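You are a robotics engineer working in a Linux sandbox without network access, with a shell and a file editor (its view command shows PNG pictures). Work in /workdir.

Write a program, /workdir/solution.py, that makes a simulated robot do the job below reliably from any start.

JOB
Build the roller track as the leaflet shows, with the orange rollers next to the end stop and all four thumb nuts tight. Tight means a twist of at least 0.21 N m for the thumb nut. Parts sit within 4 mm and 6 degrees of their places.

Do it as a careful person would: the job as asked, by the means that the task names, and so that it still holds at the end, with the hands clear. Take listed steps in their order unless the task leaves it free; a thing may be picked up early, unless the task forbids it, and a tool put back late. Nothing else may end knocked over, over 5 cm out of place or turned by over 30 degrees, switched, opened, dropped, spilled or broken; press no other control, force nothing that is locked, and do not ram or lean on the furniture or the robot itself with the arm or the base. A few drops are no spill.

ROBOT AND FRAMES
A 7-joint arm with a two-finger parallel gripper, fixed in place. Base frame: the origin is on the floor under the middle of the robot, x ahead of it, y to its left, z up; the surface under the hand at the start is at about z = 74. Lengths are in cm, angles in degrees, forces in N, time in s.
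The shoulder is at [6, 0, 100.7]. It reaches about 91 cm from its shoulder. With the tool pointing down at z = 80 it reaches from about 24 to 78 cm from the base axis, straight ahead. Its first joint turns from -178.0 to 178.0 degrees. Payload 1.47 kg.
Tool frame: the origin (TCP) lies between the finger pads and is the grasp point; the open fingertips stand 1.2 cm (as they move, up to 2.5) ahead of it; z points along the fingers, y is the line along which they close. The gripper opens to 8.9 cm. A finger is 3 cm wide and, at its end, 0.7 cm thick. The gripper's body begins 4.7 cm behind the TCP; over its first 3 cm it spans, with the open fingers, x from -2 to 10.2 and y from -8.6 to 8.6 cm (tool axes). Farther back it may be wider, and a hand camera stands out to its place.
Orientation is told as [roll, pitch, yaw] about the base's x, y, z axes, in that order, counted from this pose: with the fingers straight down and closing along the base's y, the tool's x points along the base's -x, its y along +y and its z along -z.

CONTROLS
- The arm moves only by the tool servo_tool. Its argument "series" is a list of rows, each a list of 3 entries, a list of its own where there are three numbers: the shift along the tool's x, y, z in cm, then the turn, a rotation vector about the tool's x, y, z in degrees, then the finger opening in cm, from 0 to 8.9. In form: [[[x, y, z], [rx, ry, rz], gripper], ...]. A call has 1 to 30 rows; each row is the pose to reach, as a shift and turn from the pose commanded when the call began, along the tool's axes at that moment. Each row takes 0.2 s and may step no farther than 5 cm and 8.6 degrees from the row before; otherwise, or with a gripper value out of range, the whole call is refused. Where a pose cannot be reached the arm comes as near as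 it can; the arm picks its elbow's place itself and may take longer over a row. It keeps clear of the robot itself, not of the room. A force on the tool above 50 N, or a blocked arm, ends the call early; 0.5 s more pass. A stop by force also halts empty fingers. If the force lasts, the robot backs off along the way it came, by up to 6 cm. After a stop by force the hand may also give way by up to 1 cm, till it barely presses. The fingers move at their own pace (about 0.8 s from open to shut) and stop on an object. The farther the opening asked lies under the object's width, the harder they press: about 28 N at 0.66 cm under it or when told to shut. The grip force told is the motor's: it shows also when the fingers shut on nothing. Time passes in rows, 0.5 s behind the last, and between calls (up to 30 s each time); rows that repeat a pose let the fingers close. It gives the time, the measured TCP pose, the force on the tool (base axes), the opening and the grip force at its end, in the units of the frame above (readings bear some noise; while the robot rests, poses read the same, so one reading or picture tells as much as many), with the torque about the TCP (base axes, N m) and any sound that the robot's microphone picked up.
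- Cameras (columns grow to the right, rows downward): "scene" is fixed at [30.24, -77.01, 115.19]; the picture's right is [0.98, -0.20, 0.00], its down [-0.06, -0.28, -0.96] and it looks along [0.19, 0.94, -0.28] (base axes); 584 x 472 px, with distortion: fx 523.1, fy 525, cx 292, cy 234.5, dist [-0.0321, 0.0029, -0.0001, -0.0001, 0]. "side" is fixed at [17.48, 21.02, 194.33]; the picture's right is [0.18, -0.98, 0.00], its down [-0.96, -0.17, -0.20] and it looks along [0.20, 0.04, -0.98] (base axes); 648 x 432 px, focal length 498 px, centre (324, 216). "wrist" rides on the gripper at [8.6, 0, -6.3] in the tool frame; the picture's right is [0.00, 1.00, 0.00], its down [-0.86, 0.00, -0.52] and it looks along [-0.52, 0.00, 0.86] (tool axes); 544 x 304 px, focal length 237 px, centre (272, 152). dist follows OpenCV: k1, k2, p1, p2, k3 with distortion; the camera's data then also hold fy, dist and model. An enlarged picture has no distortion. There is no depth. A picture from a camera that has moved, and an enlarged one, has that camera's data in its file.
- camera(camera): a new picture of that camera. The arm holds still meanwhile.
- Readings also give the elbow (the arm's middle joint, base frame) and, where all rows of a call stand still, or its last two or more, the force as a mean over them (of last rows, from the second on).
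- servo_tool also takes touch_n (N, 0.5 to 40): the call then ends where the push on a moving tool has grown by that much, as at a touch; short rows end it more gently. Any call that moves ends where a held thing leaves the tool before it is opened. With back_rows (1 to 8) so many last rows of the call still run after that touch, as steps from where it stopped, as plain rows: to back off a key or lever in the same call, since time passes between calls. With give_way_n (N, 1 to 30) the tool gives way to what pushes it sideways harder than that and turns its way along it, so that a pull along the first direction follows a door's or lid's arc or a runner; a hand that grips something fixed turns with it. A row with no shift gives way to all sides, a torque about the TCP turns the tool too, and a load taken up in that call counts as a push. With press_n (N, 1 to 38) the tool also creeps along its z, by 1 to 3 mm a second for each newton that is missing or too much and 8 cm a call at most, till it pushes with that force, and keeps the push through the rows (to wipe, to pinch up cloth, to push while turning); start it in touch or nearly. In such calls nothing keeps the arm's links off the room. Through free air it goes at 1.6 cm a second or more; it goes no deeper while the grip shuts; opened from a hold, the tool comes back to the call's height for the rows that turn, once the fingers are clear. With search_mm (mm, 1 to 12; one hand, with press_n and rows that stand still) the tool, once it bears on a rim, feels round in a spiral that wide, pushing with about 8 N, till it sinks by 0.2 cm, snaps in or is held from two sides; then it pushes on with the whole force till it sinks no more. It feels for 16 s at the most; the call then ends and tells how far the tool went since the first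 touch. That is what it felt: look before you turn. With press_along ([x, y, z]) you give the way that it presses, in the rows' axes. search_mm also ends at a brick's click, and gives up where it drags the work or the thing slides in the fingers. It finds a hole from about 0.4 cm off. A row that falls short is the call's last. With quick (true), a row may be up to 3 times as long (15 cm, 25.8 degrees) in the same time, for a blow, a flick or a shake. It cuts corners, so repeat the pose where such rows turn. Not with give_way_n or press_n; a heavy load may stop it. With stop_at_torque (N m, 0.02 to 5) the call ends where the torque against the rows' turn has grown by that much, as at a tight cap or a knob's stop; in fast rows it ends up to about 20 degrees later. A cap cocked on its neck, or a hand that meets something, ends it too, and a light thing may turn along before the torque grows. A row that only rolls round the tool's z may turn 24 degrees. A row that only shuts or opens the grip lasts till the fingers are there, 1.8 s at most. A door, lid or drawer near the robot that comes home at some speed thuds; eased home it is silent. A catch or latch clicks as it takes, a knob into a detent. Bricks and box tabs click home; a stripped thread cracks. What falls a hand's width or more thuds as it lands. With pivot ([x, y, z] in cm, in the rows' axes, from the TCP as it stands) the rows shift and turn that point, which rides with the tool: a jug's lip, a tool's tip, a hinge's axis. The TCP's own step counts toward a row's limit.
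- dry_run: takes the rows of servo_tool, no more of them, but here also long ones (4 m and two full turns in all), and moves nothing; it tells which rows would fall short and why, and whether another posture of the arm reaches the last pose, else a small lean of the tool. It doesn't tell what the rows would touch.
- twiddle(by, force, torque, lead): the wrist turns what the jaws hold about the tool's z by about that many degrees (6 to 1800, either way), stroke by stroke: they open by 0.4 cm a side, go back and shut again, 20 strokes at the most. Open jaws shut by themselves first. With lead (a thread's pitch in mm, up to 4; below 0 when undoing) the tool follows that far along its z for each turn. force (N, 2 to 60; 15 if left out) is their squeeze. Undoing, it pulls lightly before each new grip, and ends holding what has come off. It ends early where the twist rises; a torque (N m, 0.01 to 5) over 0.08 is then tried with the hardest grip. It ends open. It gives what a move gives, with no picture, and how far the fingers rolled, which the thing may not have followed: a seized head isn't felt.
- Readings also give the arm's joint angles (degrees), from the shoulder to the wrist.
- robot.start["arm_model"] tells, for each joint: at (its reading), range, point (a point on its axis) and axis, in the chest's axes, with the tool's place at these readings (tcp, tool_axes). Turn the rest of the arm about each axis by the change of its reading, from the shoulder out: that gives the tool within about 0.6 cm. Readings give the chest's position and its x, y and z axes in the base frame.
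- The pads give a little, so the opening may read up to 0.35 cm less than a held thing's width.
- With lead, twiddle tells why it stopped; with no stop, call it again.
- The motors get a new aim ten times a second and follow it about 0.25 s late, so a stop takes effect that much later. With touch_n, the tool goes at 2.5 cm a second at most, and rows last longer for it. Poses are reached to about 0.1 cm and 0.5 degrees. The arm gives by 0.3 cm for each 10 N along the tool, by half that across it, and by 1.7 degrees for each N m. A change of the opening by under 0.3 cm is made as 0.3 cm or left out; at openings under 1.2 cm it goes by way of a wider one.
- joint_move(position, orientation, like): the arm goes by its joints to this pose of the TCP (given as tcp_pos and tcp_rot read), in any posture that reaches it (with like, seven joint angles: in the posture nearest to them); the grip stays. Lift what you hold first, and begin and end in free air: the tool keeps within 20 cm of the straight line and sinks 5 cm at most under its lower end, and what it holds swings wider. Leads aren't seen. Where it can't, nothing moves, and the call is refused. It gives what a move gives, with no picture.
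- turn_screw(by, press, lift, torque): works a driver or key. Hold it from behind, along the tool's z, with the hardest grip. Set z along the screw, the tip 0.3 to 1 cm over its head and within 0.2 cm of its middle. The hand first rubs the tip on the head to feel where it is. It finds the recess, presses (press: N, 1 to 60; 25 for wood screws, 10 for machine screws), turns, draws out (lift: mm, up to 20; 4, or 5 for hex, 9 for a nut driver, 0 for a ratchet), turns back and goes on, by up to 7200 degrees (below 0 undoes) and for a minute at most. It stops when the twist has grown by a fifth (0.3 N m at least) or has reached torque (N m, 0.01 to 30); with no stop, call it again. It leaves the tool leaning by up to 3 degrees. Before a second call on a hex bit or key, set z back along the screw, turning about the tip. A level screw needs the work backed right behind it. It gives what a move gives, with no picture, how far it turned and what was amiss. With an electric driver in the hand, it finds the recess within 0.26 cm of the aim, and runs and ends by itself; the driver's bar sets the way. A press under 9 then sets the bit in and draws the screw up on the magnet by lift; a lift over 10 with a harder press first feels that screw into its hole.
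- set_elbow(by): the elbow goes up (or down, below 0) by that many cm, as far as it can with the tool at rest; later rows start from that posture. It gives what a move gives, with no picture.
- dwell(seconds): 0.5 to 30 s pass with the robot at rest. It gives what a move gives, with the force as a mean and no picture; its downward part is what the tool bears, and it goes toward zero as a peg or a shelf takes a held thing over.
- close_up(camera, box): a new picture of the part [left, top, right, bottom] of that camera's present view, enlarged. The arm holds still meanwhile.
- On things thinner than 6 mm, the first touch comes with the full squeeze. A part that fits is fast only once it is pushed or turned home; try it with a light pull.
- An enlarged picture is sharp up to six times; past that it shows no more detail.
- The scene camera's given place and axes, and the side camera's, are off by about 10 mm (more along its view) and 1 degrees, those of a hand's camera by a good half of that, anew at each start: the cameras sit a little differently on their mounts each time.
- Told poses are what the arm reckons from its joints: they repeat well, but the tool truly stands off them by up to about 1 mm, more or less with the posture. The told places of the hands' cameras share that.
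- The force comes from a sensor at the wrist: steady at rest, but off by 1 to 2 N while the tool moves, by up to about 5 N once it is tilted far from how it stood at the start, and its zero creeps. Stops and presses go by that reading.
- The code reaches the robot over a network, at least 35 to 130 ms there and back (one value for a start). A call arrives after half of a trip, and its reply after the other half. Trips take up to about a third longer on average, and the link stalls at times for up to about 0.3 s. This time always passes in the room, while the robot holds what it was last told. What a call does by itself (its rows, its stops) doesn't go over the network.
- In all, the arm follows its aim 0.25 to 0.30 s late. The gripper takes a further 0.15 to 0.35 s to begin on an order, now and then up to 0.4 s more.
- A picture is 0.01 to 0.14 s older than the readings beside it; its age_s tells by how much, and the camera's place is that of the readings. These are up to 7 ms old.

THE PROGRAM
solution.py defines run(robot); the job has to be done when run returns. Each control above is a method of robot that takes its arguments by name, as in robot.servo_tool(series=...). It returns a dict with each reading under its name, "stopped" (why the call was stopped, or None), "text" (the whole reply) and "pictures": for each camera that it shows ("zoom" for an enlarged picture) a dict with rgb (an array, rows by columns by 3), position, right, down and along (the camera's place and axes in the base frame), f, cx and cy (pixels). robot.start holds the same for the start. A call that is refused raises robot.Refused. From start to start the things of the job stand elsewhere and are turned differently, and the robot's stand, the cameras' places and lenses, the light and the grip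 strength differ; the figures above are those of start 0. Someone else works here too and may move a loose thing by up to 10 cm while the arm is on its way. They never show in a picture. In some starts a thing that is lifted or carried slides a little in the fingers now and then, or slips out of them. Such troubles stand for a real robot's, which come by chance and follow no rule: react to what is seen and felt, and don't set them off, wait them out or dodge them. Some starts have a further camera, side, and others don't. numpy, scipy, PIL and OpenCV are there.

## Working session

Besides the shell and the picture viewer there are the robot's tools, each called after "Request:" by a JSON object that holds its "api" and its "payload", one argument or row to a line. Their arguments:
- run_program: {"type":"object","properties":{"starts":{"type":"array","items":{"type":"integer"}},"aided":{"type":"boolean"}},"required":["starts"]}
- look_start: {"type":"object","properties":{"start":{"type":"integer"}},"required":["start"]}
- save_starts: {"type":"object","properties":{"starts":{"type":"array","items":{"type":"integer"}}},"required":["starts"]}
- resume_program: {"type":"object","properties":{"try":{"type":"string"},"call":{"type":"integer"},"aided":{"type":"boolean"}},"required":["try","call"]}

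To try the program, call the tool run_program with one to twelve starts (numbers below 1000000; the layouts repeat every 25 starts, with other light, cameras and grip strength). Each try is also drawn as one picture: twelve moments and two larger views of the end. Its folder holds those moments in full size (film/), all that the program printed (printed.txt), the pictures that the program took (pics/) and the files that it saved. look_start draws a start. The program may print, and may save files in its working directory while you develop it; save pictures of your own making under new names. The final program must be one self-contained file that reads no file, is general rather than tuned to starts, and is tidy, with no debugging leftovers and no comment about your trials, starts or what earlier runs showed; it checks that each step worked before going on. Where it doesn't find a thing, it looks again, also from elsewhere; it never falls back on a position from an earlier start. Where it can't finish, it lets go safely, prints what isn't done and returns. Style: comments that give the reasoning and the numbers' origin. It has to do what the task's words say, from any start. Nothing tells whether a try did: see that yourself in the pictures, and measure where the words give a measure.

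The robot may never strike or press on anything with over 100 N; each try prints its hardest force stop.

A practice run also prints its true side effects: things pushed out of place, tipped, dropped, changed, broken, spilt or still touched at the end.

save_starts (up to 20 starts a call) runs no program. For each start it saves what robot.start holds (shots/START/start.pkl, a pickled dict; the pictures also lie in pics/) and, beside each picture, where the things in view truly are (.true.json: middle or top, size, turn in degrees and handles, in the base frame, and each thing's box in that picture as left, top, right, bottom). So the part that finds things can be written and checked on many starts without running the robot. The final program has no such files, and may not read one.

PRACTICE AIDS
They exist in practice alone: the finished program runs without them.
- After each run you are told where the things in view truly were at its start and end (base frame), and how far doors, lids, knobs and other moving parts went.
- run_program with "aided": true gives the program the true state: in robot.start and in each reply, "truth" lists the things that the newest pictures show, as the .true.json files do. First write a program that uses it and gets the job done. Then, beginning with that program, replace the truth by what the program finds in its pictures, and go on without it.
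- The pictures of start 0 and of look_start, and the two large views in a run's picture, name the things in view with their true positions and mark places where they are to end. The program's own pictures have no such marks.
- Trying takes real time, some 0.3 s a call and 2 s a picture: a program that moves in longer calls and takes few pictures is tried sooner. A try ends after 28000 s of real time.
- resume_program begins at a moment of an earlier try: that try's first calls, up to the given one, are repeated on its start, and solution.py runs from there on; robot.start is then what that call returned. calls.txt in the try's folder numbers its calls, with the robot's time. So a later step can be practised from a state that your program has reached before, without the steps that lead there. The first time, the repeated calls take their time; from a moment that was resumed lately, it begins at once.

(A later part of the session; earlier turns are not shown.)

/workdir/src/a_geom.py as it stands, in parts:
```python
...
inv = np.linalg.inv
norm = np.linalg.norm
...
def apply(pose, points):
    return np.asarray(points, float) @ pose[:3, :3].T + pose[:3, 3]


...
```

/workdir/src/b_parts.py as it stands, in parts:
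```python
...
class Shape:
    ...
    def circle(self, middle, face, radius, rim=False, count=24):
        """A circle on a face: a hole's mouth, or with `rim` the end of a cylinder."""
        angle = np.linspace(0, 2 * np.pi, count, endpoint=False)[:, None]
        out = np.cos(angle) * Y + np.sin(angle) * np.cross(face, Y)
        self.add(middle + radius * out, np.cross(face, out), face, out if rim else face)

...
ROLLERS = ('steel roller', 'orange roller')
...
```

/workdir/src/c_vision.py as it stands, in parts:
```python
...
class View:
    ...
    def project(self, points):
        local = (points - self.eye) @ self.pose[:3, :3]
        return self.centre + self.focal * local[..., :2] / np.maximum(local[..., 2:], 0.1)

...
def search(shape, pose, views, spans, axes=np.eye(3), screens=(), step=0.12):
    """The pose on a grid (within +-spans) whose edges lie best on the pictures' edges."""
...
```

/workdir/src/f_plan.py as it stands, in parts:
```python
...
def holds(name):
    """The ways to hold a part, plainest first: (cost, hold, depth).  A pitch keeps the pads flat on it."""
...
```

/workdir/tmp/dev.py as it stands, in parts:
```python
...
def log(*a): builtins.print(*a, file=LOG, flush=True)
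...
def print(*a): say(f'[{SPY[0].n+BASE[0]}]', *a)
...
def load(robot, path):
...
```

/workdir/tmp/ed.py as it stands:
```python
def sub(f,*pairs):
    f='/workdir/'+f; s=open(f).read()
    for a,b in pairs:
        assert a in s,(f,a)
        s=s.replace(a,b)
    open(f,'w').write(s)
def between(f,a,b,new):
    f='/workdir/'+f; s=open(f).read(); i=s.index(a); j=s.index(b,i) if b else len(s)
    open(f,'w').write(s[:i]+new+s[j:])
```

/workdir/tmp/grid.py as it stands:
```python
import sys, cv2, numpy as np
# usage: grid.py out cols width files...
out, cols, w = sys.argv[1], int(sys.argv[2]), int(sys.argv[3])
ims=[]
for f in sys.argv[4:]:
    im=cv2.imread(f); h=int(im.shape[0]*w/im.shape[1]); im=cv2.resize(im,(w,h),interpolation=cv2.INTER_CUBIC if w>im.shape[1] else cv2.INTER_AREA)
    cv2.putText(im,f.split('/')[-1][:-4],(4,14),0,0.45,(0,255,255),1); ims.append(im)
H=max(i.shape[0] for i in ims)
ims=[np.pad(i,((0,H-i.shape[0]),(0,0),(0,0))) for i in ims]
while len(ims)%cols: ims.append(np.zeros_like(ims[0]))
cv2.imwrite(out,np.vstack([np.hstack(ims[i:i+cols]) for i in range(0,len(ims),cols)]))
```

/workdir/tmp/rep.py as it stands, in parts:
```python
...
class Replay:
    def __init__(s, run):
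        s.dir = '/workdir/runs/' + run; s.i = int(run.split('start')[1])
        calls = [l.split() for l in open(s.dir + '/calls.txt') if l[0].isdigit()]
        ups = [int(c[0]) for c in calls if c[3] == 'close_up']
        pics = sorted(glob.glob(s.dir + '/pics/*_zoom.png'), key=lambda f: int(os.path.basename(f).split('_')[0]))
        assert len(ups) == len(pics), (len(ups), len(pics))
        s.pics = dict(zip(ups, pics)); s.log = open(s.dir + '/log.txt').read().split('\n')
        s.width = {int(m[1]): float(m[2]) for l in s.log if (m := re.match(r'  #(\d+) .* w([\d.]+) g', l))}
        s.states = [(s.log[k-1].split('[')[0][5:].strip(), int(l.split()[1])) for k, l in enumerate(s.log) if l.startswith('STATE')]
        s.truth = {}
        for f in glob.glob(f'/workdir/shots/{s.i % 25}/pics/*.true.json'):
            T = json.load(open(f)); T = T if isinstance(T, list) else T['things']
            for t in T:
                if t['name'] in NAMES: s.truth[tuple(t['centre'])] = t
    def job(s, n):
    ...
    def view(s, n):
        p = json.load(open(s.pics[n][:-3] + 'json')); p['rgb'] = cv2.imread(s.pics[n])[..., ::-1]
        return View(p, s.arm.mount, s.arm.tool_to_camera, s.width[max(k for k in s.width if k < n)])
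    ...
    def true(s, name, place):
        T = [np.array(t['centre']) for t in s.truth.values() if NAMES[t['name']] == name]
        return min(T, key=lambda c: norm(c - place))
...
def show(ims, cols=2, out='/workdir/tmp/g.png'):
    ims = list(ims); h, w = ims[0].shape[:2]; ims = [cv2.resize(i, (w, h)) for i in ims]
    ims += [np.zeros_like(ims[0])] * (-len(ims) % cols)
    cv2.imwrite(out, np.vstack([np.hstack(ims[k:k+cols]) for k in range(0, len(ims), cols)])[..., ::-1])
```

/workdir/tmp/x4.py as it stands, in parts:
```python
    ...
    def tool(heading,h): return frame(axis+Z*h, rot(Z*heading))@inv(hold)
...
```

```bash
cd /workdir; cat tmp/lib.py; grep -v '^  #' runs/030_start5/log.txt | cut -c1-200 | head -80; ls runs/030_start5 | head -80
```

```text
import pickle,sys,time,glob,json,os
sys.path.insert(0,'/workdir/tmp'); from show import grid
for f in sorted(glob.glob('/workdir/src/[a-y]_*.py')): exec(open(f).read())
np.set_printoptions(suppress=True,precision=2,linewidth=170)
def unpack(d):
    v=View.__new__(View); v.__dict__.update(d); v.rgb=v.rgb.astype(np.float32); return v
NAMES={'slotted side rail':'rail','guide bar':'bar','steel roller':'steel roller','brake roller':'orange roller','spacer sleeve':'sleeve','end stop':'end stop','thumb nut':'nut'}
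class Fake:
    def __init__(s,i): s.start=pickle.load(open(f'/workdir/shots/{i}/start.pkl','rb'))
def survey(i):
    f=sorted(glob.glob(f'/workdir/runs/*_start{i}/survey.pkl'))[-1]
    s=pickle.load(open(f,'rb')); s['views']=[unpack(d) for d in s['views']]; return s
==== rail [-0.  -8.5  1.8]
STATE 84
RECOGNISE 18 cpu3.7
PLAN rail at [-23.71  -0.45   1.  ] p-0 tip[ 0.   0.  -0.6] r0/0 sw-17/-80 o3.2 cpu0.0
MEASURE rail loose [0.03 0.03 0.  ] [ 0.    0.   -0.05] q0.99 TRUE[-0.03  0.06 -0.01] yaw178.0 tilt0
INSPECT rail [-0.07 -0.03  0.11] [ 0.04 -0.39 -0.03] q0.97 TRUE[-0.13  0.04  0.02] yaw178.0 tilt0
INSPECT rail [-0.03 -0.01 -0.03] [-0.06  0.35  0.03] q0.94 TRUE[-0.03  0.2  -0.01] yaw90.0 tilt0
INSPECT rail [-0.05 -0.01 -0.04] [-0.03  0.99  0.12] q0.99 TRUE[ 0.03  0.15 -0.02] yaw90.0 tilt1
INSPECT rail [-0.01 -0.01 -0.01] [0.07 0.45 0.15] q0.99 TRUE[ 0.04  0.12 -0.  ] yaw90.0 tilt0
LOWER h0.03 [ 0.02 -0.02]
MEASURE rail fitted [-0.07 -0.03  0.04] [ 0.    0.   -0.02] q0.96 TRUE[ 0.03  0.06 -0.01] yaw90.0 tilt0
==== steel roller [-11.5  -0.    2.7]
STATE 109
RECOGNISE 18 cpu2.8
PLAN steel roller at [ 28.62 -12.21   1.35] p-0 tip[ 0.    0.   -0.87] r0/0 sw-58/-2 o3.9000000000000004 cpu0.1
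MEASURE steel roller loose [-0.02  0.05  0.  ] [0.   0.   0.38] q0.73 TRUE[-0.04  0.08  0.04] yaw0.0 tilt90
INSPECT steel roller [ 0.02 -0.01  0.13] [ 0.   -0.33 -0.37] q0.73 TRUE[-0.04  0.01  0.08] yaw-7.0 tilt90
INSPECT steel roller [0.2  0.   0.41] [-0.01 -2.69  0.51] q0.81 TRUE[-0.1   0.03  0.04] yaw107.0 tilt90
INSPECT steel roller [ 0.08 -0.04  0.16] [-0.02 -1.66  0.94] q0.66 TRUE[-0.25  0.06 -0.3 ] yaw-105.0 tilt90
INSPECT steel roller [-0.64  0.07  0.17] [ 0.17  7.68 -0.44] q0.87 TRUE[-0.47  0.06 -0.33] yaw91.0 tilt90
SAY [133] the steel roller does not go in
RECOGNISE 19 cpu9.9
==== steel roller [-11.5  -0.    2.7]
STATE 171
RECOGNISE 19 cpu2.1
PLAN steel roller at [ 28.4  -12.16   1.35] p-25 tip[-0.09  0.   -0.19] r0/0 sw-58/-2 o3.9000000000000004 cpu0.8
MEASURE steel roller loose [ 0.   -0.01  0.  ] [ 0.    0.   -0.21] q0.77 TRUE[0.02 0.06 0.04] yaw-98.0 tilt90
INSPECT steel roller [ 0.03 -0.02  0.12] [0.02 0.07 0.33] q0.83 TRUE[-0.    0.08  0.09] yaw169.0 tilt90
INSPECT steel roller [0.05 0.01 0.08] [0.02 0.12 0.11] q0.81 TRUE[-0.08 -0.01  0.04] yaw-91.0 tilt90
INSPECT steel roller [-0.   -0.11  0.03] [0.02 0.53 0.09] q0.63 TRUE[-0.12  0.06  0.01] yaw-91.0 tilt90
LOWER h0.11 [ 0.09 -0.09]
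MEASURE steel roller fitted [0.22 0.08 0.14] [ 0.   0.  -0.1] q0.73 TRUE[ 0.03  0.06 -0.01] yaw-90.0 tilt90
==== steel roller [-6.9 -0.   2.7]
STATE 198
RECOGNISE 19 cpu2.2
PLAN steel roller at [30.04 -1.45  1.35] p5 tip[ 0.06  0.   -0.73] r0/20 sw-63/1 o3.9000000000000004 cpu1.0
MEASURE steel roller loose [0.01 0.07 0.  ] [0.   0.   0.16] q0.60 TRUE[-0.    0.1   0.04] yaw172.0 tilt90
INSPECT steel roller [-0.01 -0.04  0.82] [0.01 1.2  0.1 ] q0.89 TRUE[0.02 0.06 0.09] yaw-4.0 tilt90
INSPECT steel roller [0.01 0.03 0.21] [-0.01  0.24  0.37] q0.92 TRUE[-0.08  0.29 -0.72] yaw86.0 tilt89
INSPECT steel roller [ 0.03 -0.02  0.11] [ 0.06  0.13 -0.73] q0.98 TRUE[-0.07  0.37 -0.85] yaw90.0 tilt90
INSPECT steel roller [-0.05  0.   -0.02] [-0.01  2.19  0.04] q0.90 TRUE[-0.11  0.4  -0.95] yaw90.0 tilt90
SAY [221] the steel roller does not go in
==== steel roller [-6.9 -0.   2.7]
STATE 227
RECOGNISE 19 cpu1.9
PLAN steel roller at [30.08 -1.39  1.35] p-0 tip[ 4.    0.   -0.87] r0/0 sw-60/2 o3.9000000000000004 cpu1.0
MEASURE steel roller loose [0.06 0.   0.  ] [ 0.    0.   -0.09] q0.75 TRUE[-0.06  0.05  0.04] yaw-8.0 tilt90
INSPECT steel roller [0.02 0.03 0.47] [-0.    1.52 -0.37] q0.83 TRUE[-0.01  0.09  0.13] yaw-3.0 tilt90
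INSPECT steel roller [ 0.07 -0.05  0.35] [-0.01  1.05  0.67] q0.89 TRUE[-0.06 -0.03 -0.41] yaw47.0 tilt87
INSPECT steel roller [-0.16 -0.    0.45] [ 0.02  6.81 -0.29] q0.77 TRUE[-0.15  0.09 -0.55] yaw88.0 tilt90
INSPECT steel roller [-0.01 -0.03  0.89] [0.01 7.34 0.09] q0.76 TRUE[-0.04  0.06 -0.28] yaw90.0 tilt90
SAY [249] the steel roller does not go in
==== steel roller [-6.9 -0.   2.7]
STATE 255
RECOGNISE 19 cpu1.9
PLAN steel roller at [29.88 -1.43  1.35] p-0 tip[-4.    0.   -0.87] r0/0 sw-66/2 o3.9000000000000004 cpu1.3
MEASURE steel roller loose [ 0.03 -0.03  0.  ] [0.   0.   0.93] q0.80 TRUE[-0.02  0.04  0.04] yaw-178.0 tilt90
INSPECT steel roller [-0.19  0.09 -0.23] [0.   1.94 1.21] q0.85 TRUE[ 0.03  0.05 -0.  ] yaw-1.0 tilt90
INSPECT steel roller [ 0.33 -0.01 -0.05] [ 0.06  3.03 -0.37] q0.81 TRUE[ 0.16 -0.05 -0.08] yaw158.0 tilt92
INSPECT steel roller [ 0.79 -0.12  0.83] [ 0.01 -1.89 -0.66] q0.94 TRUE[-0.17 -0.07 -0.13] yaw56.0 tilt90
SAY [272] the steel roller does not go in
==== steel roller [-6.9 -0.   2.7]
STATE 277
RECOGNISE 19 cpu2.6
PLAN steel roller at [29.71 -1.51  1.35] p-25 tip[-0.09  0.   -0.19] r0/0 sw116/2 o3.9000000000000004 cpu3.9
MEASURE steel roller loose [ 0.04 -0.01  0.  ] [0.   0.   0.25] q0.65 TRUE[-0.04  0.08  0.04] yaw-7.0 tilt90
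INSPECT steel roller [0.14 0.   0.16] [-0.   -0.58 -0.07] q0.81 TRUE[-0.08  0.07  0.07] yaw-8.0 tilt90
INSPECT steel roller [-0.01 -0.01 -0.02] [-0.    0.36 -0.08] q0.75 TRUE[-0.02  0.02  0.04] yaw-89.0 tilt90
INSPECT steel roller [ 0.02 -0.05  0.15] [-0.01 -5.65  0.27] q0.88 TRUE[-0.04  0.05  0.06] yaw-68.0 tilt97
INSPECT steel roller [-0.11 -0.01  0.14] [-0.06  3.17 -0.43] q0.67 TRUE[-0.08  0.1  -0.05] yaw-90.0 tilt90
LOWER h0.23 [-0.45 -0.02]
SAY [300] the arm fell short
SAY [303] the arm fell short
SAY [306] the arm fell short
calls.txt
film
film.png
log.txt
ov_0093_hover.jpg
ov_0097_hand.jpg
ov_0099_hand.jpg
ov_0103_hand.jpg
ov_0106_hand.jpg
ov_0109_seat.jpg
ov_0117_hover.jpg
ov_0121_hand.jpg
ov_0124_hand.jpg
ov_0128_hand.jpg
ov_0132_hand.jpg
ov_0184_hover.jpg
ov_0188_hand.jpg
ov_0192_hand.jpg
ov_0195_hand.jpg
ov_0198_seat.jpg
ov_0205_hover.jpg
ov_0209_hand.jpg
ov_0213_hand.jpg
ov_0217_hand.jpg
ov_0220_hand.jpg
ov_0234_hover.jpg
ov_0238_hand.jpg
ov_0240_hand.jpg
ov_0244_hand.jpg
ov_0248_hand.jpg
ov_0262_hover.jpg
ov_0266_hand.jpg
ov_0268_hand.jpg
ov_0271_hand.jpg
ov_0284_hover.jpg
ov_0288_hand.jpg
ov_0290_hand.jpg
ov_0294_hand.jpg
ov_0297_hand.jpg
pics
printed.txt
solution.py
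state_109.pkl
state_171.pkl
state_198.pkl
state_227.pkl
state_255.pkl
state_277.pkl
state_84.pkl
```

View /workdir/start0/pics/000_scene.png

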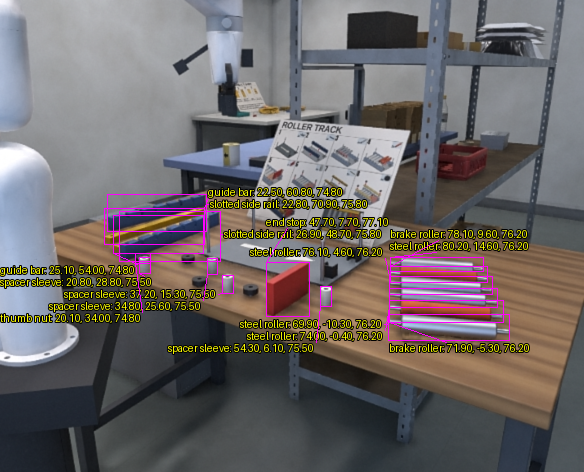

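```bash
cd /workdir; R=runs/030_start5; python3 tmp/grid.py tmp/g.png 3 620 $R/ov_0121_hand.jpg $R/ov_0124_hand.jpg $R/ov_0132_hand.jpg $R/ov_0209_hand.jpg $R/ov_0213_hand.jpg $R/ov_0244_hand.jpg $R/ov_0238_hand.jpg $R/ov_0271_hand.jpg $R/ov_0198_seat.jpg
```

```text
(no output)
```

View /workdir/tmp/g.png

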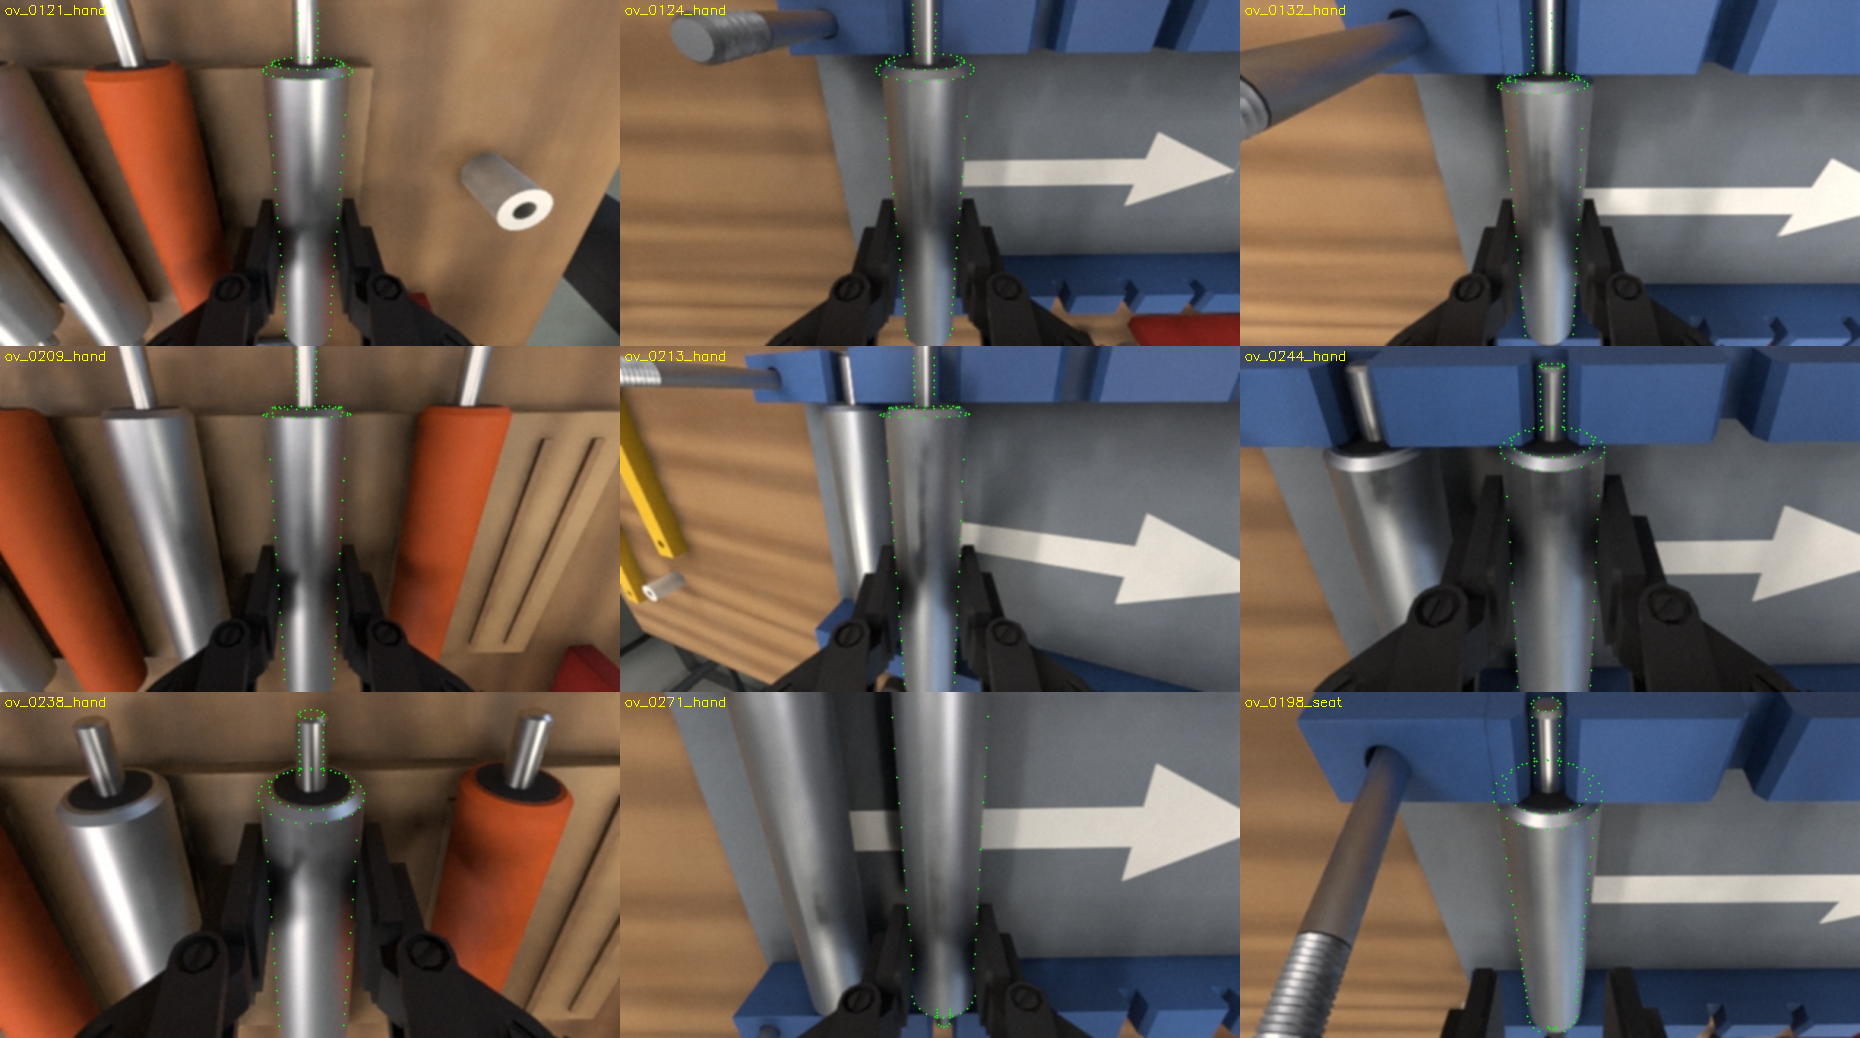

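```bash
cd /workdir; cat > tmp/t25.py <<'E'
import re,glob
import numpy as np
for f in sorted(glob.glob('/workdir/runs/029_*/log.txt')):
    print(f.split('/')[-2])
    cur=None
    for l in open(f):
        if l.startswith('PLAN'): 
            if cur: print('   ',cur)
            cur=l.split(' at ')[0][5:]+':'; k=0
        if l.startswith('INSPECT') and cur and k<2:
            m=re.search(r'TRUE\[(.*?)\] yaw(\S+) tilt(\S+)',l); k+=1
            if m: cur+=' '+str(np.array(m[1].split(),float))+' t'+m[3]
    print('   ',cur)
E
python3 tmp/t25.py | awk '{print}' | cut -c1-110 | python3 -c "
import sys,re,numpy as np
for l in sys.stdin:
    if not l.startswith('   '): print(l.strip()); continue
    v=re.findall(r'\[(.*?)\]',l)
    if len(v)==2:
        a,b=[np.array(x.split(),float) for x in v]
        if np.linalg.norm(b)>0.24 or abs(a[2]-b[2])>0.12: print(l.rstrip())
"; grep -h "heard" runs/029*/log.txt | cut -c1-200 | grep SAY | head -20
```

```text
029_start0
    rail: [-0.12 -0.08  0.06] t0 [-0.18  0.05 -0.11] t0
029_start1
029_start10
    rail: [-0.01  0.02 -0.02] t0 [ 0.08 -0.05 -0.76] t0
029_start11
029_start2
029_start3
029_start4
029_start5
    rail: [-1.55 -0.03  0.05] t0 [-0.05  1.51 -0.  ] t0
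029_start6
    rail: [-1.46  0.19 -0.  ] t0 [-0.01 -1.49 -0.02] t1
    rail: [-6.08  0.53  0.02] t0 [0.   6.02 0.05] t1
029_start7
    rail: [-0.24 -0.14 -0.02] t0 [-0.22  0.14  0.04] t0
    orange roller: [-0.17  0.14  0.04] t90 [-0.27 -0.06  0.04] t90
    sleeve: [-0.27 -0.03  0.02] t0 [-0.23 -0.07  0.04] t0
    bar: [-1.7  -1.24  0.04] t0 [-1.52  1.43  0.09] t0
029_start8
    rail: [-4.81  0.28 -0.05] t0 [-0.07 -4.65 -0.04] t1
029_start9
    steel roller: [ 0.06 -0.21 -0.03] t90 [ 0.24 -0.08 -0.15] t91
    orange roller: [ 0.01 -0.15  0.  ] t90 [ 0.22 -0.13 -0.1 ] t90
```

```bash
cd /workdir; for i in 10 9; do echo == $i; grep -v '^  #' runs/029_start$i/log.txt | cut -c1-170 | head -40; done; grep -n "INSPECT rail" -B6 runs/029_start10/log.txt | sed -e "s/ J\[[^]]*\]//" | head -30 | cut -c1-200
```

```text
== 10
RECOGNISE 19 cpu31.0
==== rail [-0.   8.5  1.8]
STATE 58
RECOGNISE 19 cpu1.6
PLAN rail at [-20.8   -1.75   1.  ] p-0 tip[ 0.   0.  -0.6] r0/0 sw-27/84 o3.2 cpu0.0
MEASURE rail loose [-0.09 -0.02  0.  ] [ 0.  0. -0.] q0.91 TRUE[ 0.04  0.03 -0.02] yaw1.0 tilt0
INSPECT rail [ 0.03 -0.02  0.1 ] [ 0.   -0.4   0.09] q0.89 TRUE[-0.01  0.02 -0.02] yaw1.0 tilt0
INSPECT rail [-0.06 -0.   -0.78] [-0.02  0.11 -0.13] q0.97 TRUE[ 0.08 -0.05 -0.76] yaw89.0 tilt0
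LOWER h-0.01 [0.18 0.02]
MEASURE rail fitted [-0.15 -0.02  0.06] [0.   0.   0.12] q0.98 TRUE[ 0.02  0.15 -0.02] yaw90.0 tilt0
==== rail [-0.  -8.5  1.8]
STATE 78
RECOGNISE 19 cpu1.5
PLAN rail at [-28.01  -1.6    1.  ] p-0 tip[ 0.   0.  -0.6] r0/0 sw-41/82 o3.2 cpu0.0
MEASURE rail loose [ 0.04 -0.01  0.  ] [ 0.    0.   -0.04] q1.00 TRUE[-0.02  0.03 -0.02] yaw-7.0 tilt0
INSPECT rail [ 0.05 -0.03  0.07] [ 0.04 -0.63  0.06] q0.92 TRUE[ 0.04  0.03 -0.03] yaw-7.0 tilt0
INSPECT rail [-0.01  0.   -0.  ] [-0.03  0.03 -0.03] q0.97 TRUE[ 0.05  0.08 -0.01] yaw90.0 tilt1
LOWER h-0.00 [ 0.06 -0.05]
MEASURE rail fitted [-0.04 -0.03  0.07] [0.   0.   0.27] q0.87 TRUE[ 0.02  0.02 -0.02] yaw90.0 tilt0
==== steel roller [-11.5  -0.    2.7]
STATE 97
RECOGNISE 19 cpu1.9
PLAN steel roller at [ 36.27 -21.33   1.35] p-0 tip[ 0.    0.   -0.87] r0/0 sw-41/-18 o3.9000000000000004 cpu0.1
MEASURE steel roller loose [-0.02  0.13  0.  ] [0.   0.   1.63] q0.81 TRUE[-0.09 -0.03  0.03] yaw0.0 tilt90
INSPECT steel roller [-0.01 -0.01  0.08] [-0.   -0.6   0.09] q0.78 TRUE[0.02 0.02 0.02] yaw46.0 tilt90
INSPECT steel roller [-0.03 -0.    0.  ] [0.   0.31 0.  ] q0.73 TRUE[-0.01  0.02  0.07] yaw84.0 tilt90
LOWER h-0.04 [0.08 0.02]
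MEASURE steel roller fitted [-0.02 -0.01  0.01] [0.   0.   0.11] q0.81 TRUE[ 0.    0.04 -0.02] yaw-90.0 tilt90
==== steel roller [-6.9  0.   2.7]
STATE 117
RECOGNISE 18 cpu2.0
SAY [122] the steel roller is no longer where it was
RECOGNISE 19 cpu8.5
==== steel roller [-6.9  0.   2.7]
STATE 154
RECOGNISE 18 cpu2.3
SAY [159] the steel roller is no longer where it was
RECOGNISE 19 cpu7.8
==== steel roller [-6.9  0.   2.7]
STATE 191
== 9
RECOGNISE 19 cpu29.1
==== rail [0.  8.5 1.8]
STATE 58
RECOGNISE 19 cpu1.9
PLAN rail at [-21.11  -2.86   1.  ] p-0 tip[ 0.   0.  -0.6] r0/0 sw-11/-82 o3.2 cpu0.0
MEASURE rail loose [-0.03  0.01  0.  ] [0.   0.   0.02] q0.99 TRUE[ 0.06 -0.09 -0.05] yaw1.0 tilt0
INSPECT rail [0.06 0.02 0.04] [ 0.02 -0.07 -0.16] q0.98 TRUE[ 0.14 -0.09 -0.03] yaw1.0 tilt0
INSPECT rail [-0. -0. -0.] [0.01 0.   0.04] q0.98 TRUE[-0.06 -0.16 -0.08] yaw-90.0 tilt0
LOWER h-0.02 [-0.03  0.04]
MEASURE rail fitted [-0.    0.06  0.05] [ 0.    0.   -0.12] q0.94 TRUE[ 0.01 -0.07 -0.05] yaw-90.0 tilt0
==== rail [ 0.  -8.5  1.8]
STATE 77
RECOGNISE 19 cpu1.6
PLAN rail at [-28.64  -0.84   1.  ] p-0 tip[ 0.   0.  -0.6] r0/0 sw-19/-80 o3.2 cpu0.0
MEASURE rail loose [0.02 0.03 0.  ] [ 0.    0.   -0.01] q0.98 TRUE[ 0.03 -0.12 -0.05] yaw0.0 tilt0
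INSPECT rail [ 0.1   0.02 -0.02] [ 0.08 -0.14 -0.18] q0.95 TRUE[ 0.09 -0.07 -0.11] yaw0.0 tilt0
INSPECT rail [-0. -0.  0.] [ 0.03 -0.04  0.01] q0.98 TRUE[ 0.02 -0.21 -0.06] yaw-90.0 tilt0
LOWER h0.04 [0.03 0.02]
MEASURE rail fitted [ 0.08  0.03 -0.  ] [0.   0.   0.14] q0.99 TRUE[ 0.01 -0.18 -0.05] yaw-90.0 tilt0
==== steel roller [-11.5   0.    2.7]
STATE 96
RECOGNISE 19 cpu1.6
PLAN steel roller at [ 34.09 -16.68   1.35] p-0 tip[ 0.    0.   -0.87] r0/0 sw-39/-3 o3.9000000000000004 cpu0.0
MEASURE steel roller loose [0.02 0.14 0.  ] [0.   0.   0.15] q0.44 TRUE[0.51 0.01 0.  ] yaw0.0 tilt90
SAY [103] the steel roller is no longer where it was
==== steel roller [-11.5   0.    2.7]
STATE 105
RECOGNISE 18 cpu1.9
SAY [110] the steel roller is no longer where it was
RECOGNISE 19 cpu10.4
==== steel roller [-11.5   0.    2.7]
STATE 142
RECOGNISE 19 cpu1.8
PLAN steel roller at [ 33.97 -16.06   1.35] p-20 tip[-0.12  0.   -0.32] r0/0 sw-42/-3 o3.9000000000000004 cpu1.0
MEASURE steel roller loose [-0.08  0.14  0.  ] [0.   0.   1.05] q0.74 TRUE[-0.1  -0.11  0.  ] yaw0.0 tilt90
INSPECT steel roller [ 0.03 -0.01  0.01] [0.3  0.04 0.96] q0.79 TRUE[-0.08 -0.09  0.03] yaw179.0 tilt90
INSPECT steel roller [-0.01  0.    0.  ] [-0.07  0.07 -0.16] q0.73 TRUE[ 0.09 -0.05  0.03] yaw-89.0 tilt90
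LOWER h-0.10 [ 0.06 -0.05]
MEASURE steel roller fitted [-0.    0.01 -0.11] [0.   0.   0.56] q0.95 TRUE[ 0.11 -0.07 -0.05] yaw-89.0 tilt90
==== steel roller [-6.9  0.   2.7]
23-PLAN rail at [-20.8   -1.75   1.  ] p-0 tip[ 0.   0.  -0.6] r0/0 sw-27/84 o3.2 cpu0.0
24-  #64 t109 servo 19  p[-20.79  -1.73   6.86] F[-0.1, -0.1, 0.2] M[0.03, -0.02, 0.01] w3.24 g0.2 
25-MEASURE rail loose [-0.09 -0.02  0.  ] [ 0.  0. -0.] q0.91 TRUE[ 0.04  0.03 -0.02] yaw1.0 tilt0
26-  #66 t111 servo 4  p[-20.8   -1.72   6.39] F[0.0, -0.3, 0.4] M[0.05, 0.0, 0.0] w3.24 g0.1 
27-  #67 t114 servo 12 {'touch_n': 5} p[-20.86  -1.74   2.88] F[0.0, -0.1, 0.5] M[0.04, 0.0, 0.0] w3.24 g0.1 
28-  #68 t116 servo 4  p[-20.85  -1.74   2.88] F[0.2, -0.3, 0.6] M[0.02, 0.0, 0.02] w2.02 g28.4 
29:INSPECT rail [ 0.03 -0.02  0.1 ] [ 0.   -0.4   0.09] q0.89 TRUE[-0.01  0.02 -0.02] yaw1.0 tilt0
30-  #70 t122 servo 29  p[ 0.07  8.35 14.38] F[0.9, -0.1, 0.6] M[-0.01, -0.01, 0.02] w2.02 g27.9 
31:INSPECT rail [-0.06 -0.   -0.78] [-0.02  0.11 -0.13] q0.97 TRUE[ 0.08 -0.05 -0.76] yaw89.0 tilt0
--
44-PLAN rail at [-28.01  -1.6    1.  ] p-0 tip[ 0.   0.  -0.6] r0/0 sw-41/82 o3.2 cpu0.0
45-  #84 t151 servo 20  p[-28.04  -1.59   6.86] F[-0.1, -0.2, 0.3] M[0.05, -0.01, 0.01] w3.17 g0.0 
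46-MEASURE rail loose [ 0.04 -0.01  0.  ] [ 0.    0.   -0.04] q1.00 TRUE[-0.02  0.03 -0.02] yaw-7.0 tilt0
47-  #86 t153 servo 4  p[-28.03  -1.59   6.39] F[0.2, -0.1, 0.7] M[0.02, 0.02, 0.01] w3.17 g0.0 
48-  #87 t156 servo 12 {'touch_n': 5} p[-27.98  -1.58   2.9 ] F[0.1, -0.1, 0.4] M[0.02, 0.02, 0.01] w3.17 g0.1 
49-  #88 t158 servo 4  p[-27.99  -1.58   2.92] F[0.2, 0.3, 0.8] M[-0.01, 0.02, 0.03] w2.02 g28.3 
50:INSPECT rail [ 0.05 -0.03  0.07] [ 0.04 -0.63  0.06] q0.92 TRUE[ 0.04  0.03 -0.03] yaw-7.0 tilt0
51-  #90 t164 servo 28  p[ 0.   -8.45 14.31] F[0.1, 0.4, -2.0] M[-0.05, 0.02, 0.01] w2.02 g28.0 
52:INSPECT rail [-0.01  0.   -0.  ] [-0.03  0.03 -0.03] q0.97 TRUE[ 0.05  0.08 -0.01] yaw90.0 tilt1
```

```bash
cd /workdir; cat runs/030_start5/calls.txt | sed -n '1,5p;88,100p'; ls runs/030_start5/pics | head -20; ls runs/030_start5/pics | wc -l; python3 - <<'E'
import json,glob
for f in glob.glob('/workdir/shots/5/pics/*side*.true.json')+glob.glob('/workdir/shots/5/pics/*scene*.true.json'):
    T=json.load(open(f)); T = T if isinstance(T,list) else T['things']
    for t in T:
        if 'roller' in t['name']: print(t); 
    break
E
```

```text
1 2.2 s servo_tool
2 5.5 s joint_move
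3 6.9 s servo_tool
4 7.0 s close_up
5 10.4 s servo_tool
88 165.6 s close_up
89 165.7 s close_up
90 165.8 s close_up
91 165.8 s close_up
92 175.6 s servo_tool
93 175.7 s close_up
94 177.2 s servo_tool
95 180.2 s servo_tool
96 182.2 s servo_tool
97 182.3 s close_up
98 188.3 s servo_tool
99 188.5 s close_up
100 190.0 s servo_tool
102_zoom.json
102_zoom.png
108_zoom.json
108_zoom.png
109_zoom.json
109_zoom.png
110_zoom.json
110_zoom.png
111_zoom.json
111_zoom.png
114_zoom.json
114_zoom.png
118_zoom.json
118_zoom.png
121_zoom.json
121_zoom.png
125_zoom.json
125_zoom.png
129_zoom.json
129_zoom.png
176
{'name': 'steel roller', 'centre': [51.3, -37.6, 76.2], 'size': [2.7, 2.7, 18.6], 'yaw': 0.0, 'tilt': 90, 'foot_top_z': [74.8, 77.5], 'box': [444, 265, 541, 284]}
{'name': 'steel roller', 'centre': [62.0, -39.0, 76.2], 'size': [2.7, 2.7, 18.6], 'yaw': 0.0, 'tilt': 90, 'foot_top_z': [74.8, 77.5], 'box': [444, 212, 538, 230]}
{'name': 'steel roller', 'centre': [67.4, -39.7, 76.2], 'size': [2.7, 2.7, 18.6], 'yaw': 0.0, 'tilt': 90, 'foot_top_z': [74.8, 77.5], 'box': [444, 187, 537, 204]}
{'name': 'steel roller', 'centre': [78.1, -41.2, 76.2], 'size': [2.7, 2.7, 18.6], 'yaw': 0.0, 'tilt': 90, 'foot_top_z': [74.8, 77.5], 'box': [444, 137, 535, 154]}
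{'name': 'brake roller', 'centre': [56.7, -38.3, 76.2], 'size': [2.7, 2.7, 18.6], 'yaw': 0.0, 'tilt': 90, 'foot_top_z': [74.8, 77.5], 'box': [444, 238, 540, 256]}
{'name': 'brake roller', 'centre': [72.7, -40.5, 76.2], 'size': [2.7, 2.7, 18.6], 'yaw': 0.0, 'tilt': 90, 'foot_top_z': [74.8, 77.5], 'box': [444, 162, 536, 179]}
```

```bash
cd /workdir; cat >> tmp/rep.py <<'E'
def inhand(r):
    """(name, hold, [calls]) for each grasp of a run"""
    out=[]; last=0
    for l in r.log:
        if (m:=re.match(r'  #(\d+) ',l)): last=int(m[1])
        if (m:=re.match(r'PLAN (.*) at .* p(\S+) tip\[(.*?)\]',l)):
            name=m[1]; p=float(m[2]); tip=np.array(m[3].split(),float)
            h=min((w[1] for w in holds(name)), key=lambda h: abs(np.degrees(np.arcsin(inv(h)[2,0]))-p)+norm(apply(inv(h),[0,0,2.5])-tip))
            out.append((name,h,[]))
        if l.startswith('INSPECT') and out:
            n=last+1
            if n in r.pics and n not in out[-1][2]: out[-1][2].append(n)
    return [o for o in out if o[2]]
E
cat > tmp/t26.py <<'E'
exec(open('/workdir/tmp/rep.py').read())
ims=[]
for run,sel in (('030_start5',(188,238,121)),('029_start2',None)):
    r=Replay(run); r.job(r.states[0][1])
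    for name,h,calls in inhand(r):
        if name not in ROLLERS: continue
        if sel and calls[0] not in sel: continue
        if not sel and name!='orange roller': continue
        v=r.view(calls[0]); pose=v.tool@h
        c=v.project(apply(pose,[7.6,0,0])); s=v.focal/norm(apply(pose,[7.6,0,0])-v.eye)
        k=600/(5*s); M=np.array([[k,0,300-k*c[0]],[0,k,300-k*c[1]]])
        im=cv2.warpAffine(v.rgb.astype(np.uint8),M,(600,600),flags=cv2.INTER_CUBIC)
        a=np.linspace(0,2*np.pi,60)
        for x,rad,col in ((7.0,1.35,(0,255,0)),(7.25,1.1,(255,255,0)),(9.3,0.25,(255,0,255))):
            for p in v.project(apply(pose,np.c_[np.full(60,x),rad*np.cos(a),rad*np.sin(a)])): cv2.circle(im,tuple((p*k+M[:,2]).astype(int)),1,col,-1)
        ims.append(im); print(run,calls,s)
show(ims,3)
E
python3 tmp/t26.py
```

```text
Traceback (most recent call last):
  File "/workdir/tmp/t26.py", line 4, in <module>
    r=Replay(run); r.job(r.states[0][1])
  File "<string>", line 9, in __init__
AssertionError: (136, 88)
```

View /workdir/tmp/g.png

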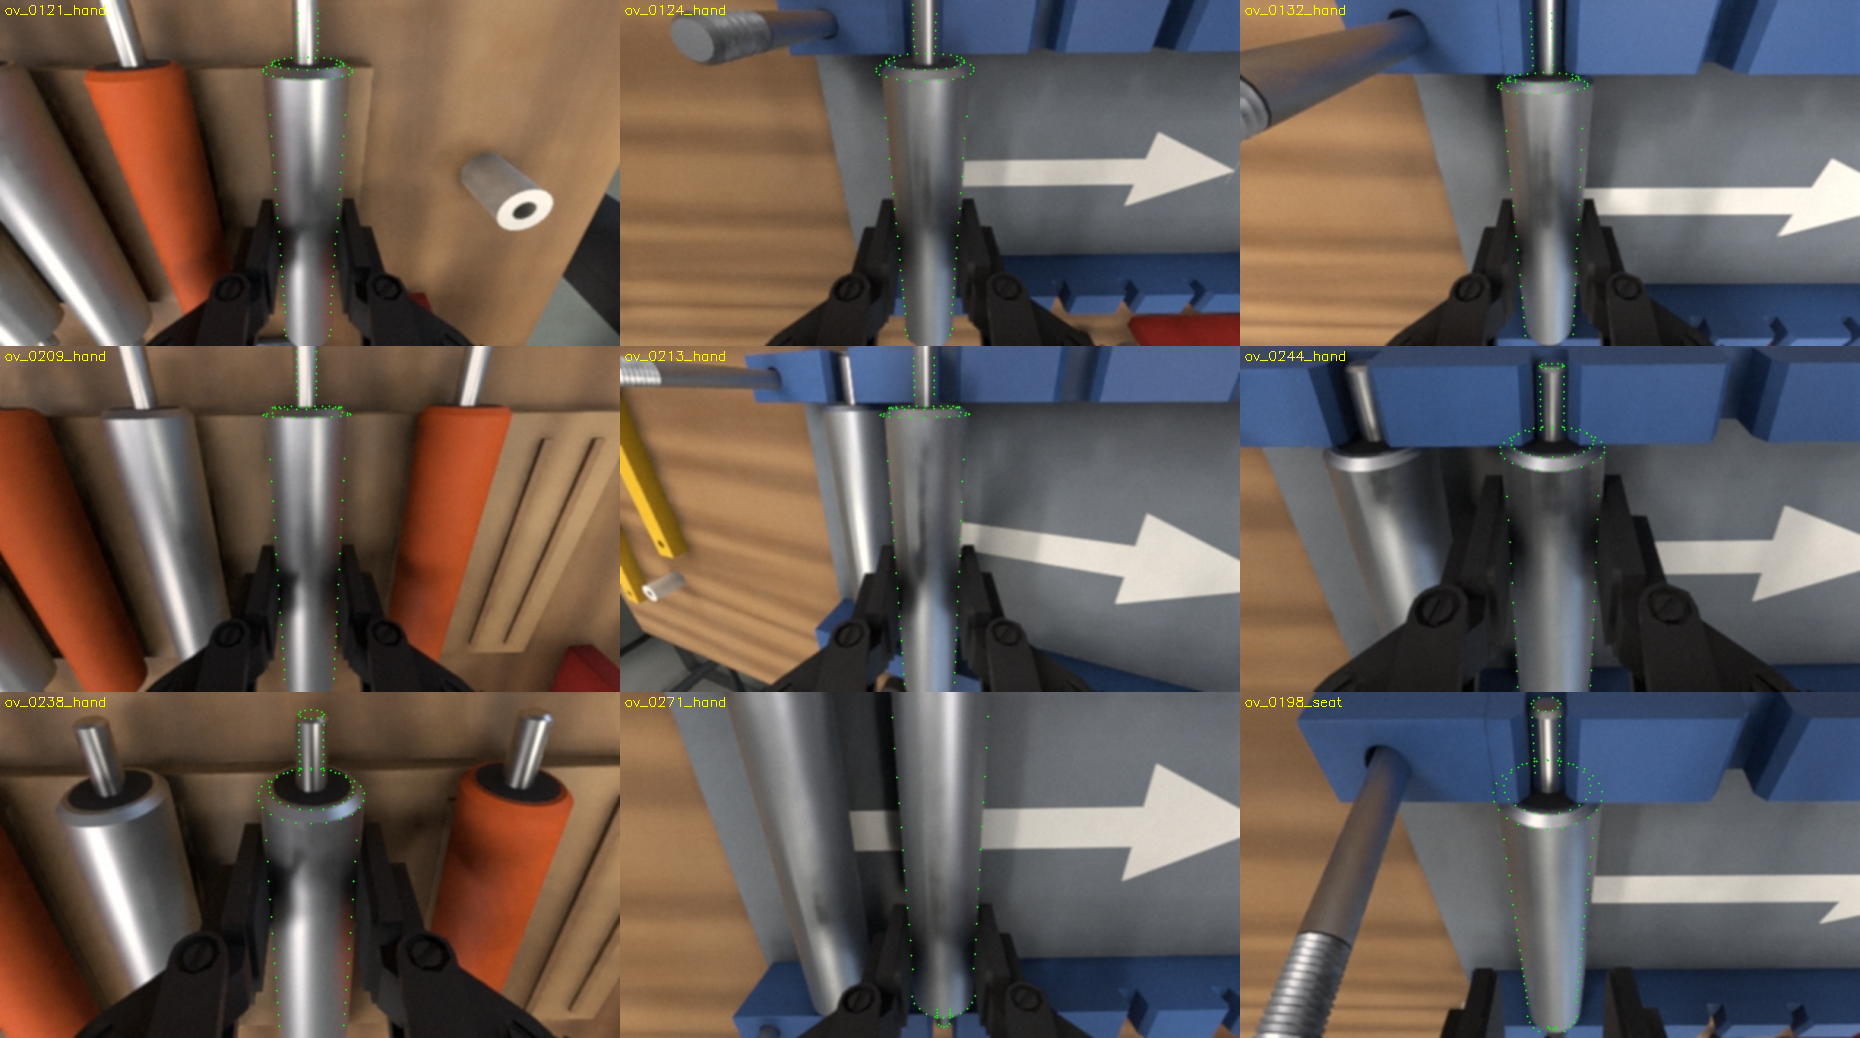

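```bash
cd /workdir; python3 - <<'E'
exec(open('/workdir/tmp/ed.py').read())
sub('tmp/rep.py',("        assert len(ups) == len(pics), (len(ups), len(pics))\n","        ups = ups[len(ups) - len(pics):]\n"))
E
python3 tmp/t26.py
```

```text
030_start5 [121, 124, 128, 132] 25.698653916212386
030_start5 [188, 192, 195] 43.627186548069055
030_start5 [238, 240, 244, 248] 33.04078595663353
029_start2 [193, 195] 28.963665045765502
029_start2 [211, 214] 20.418175413629623
```

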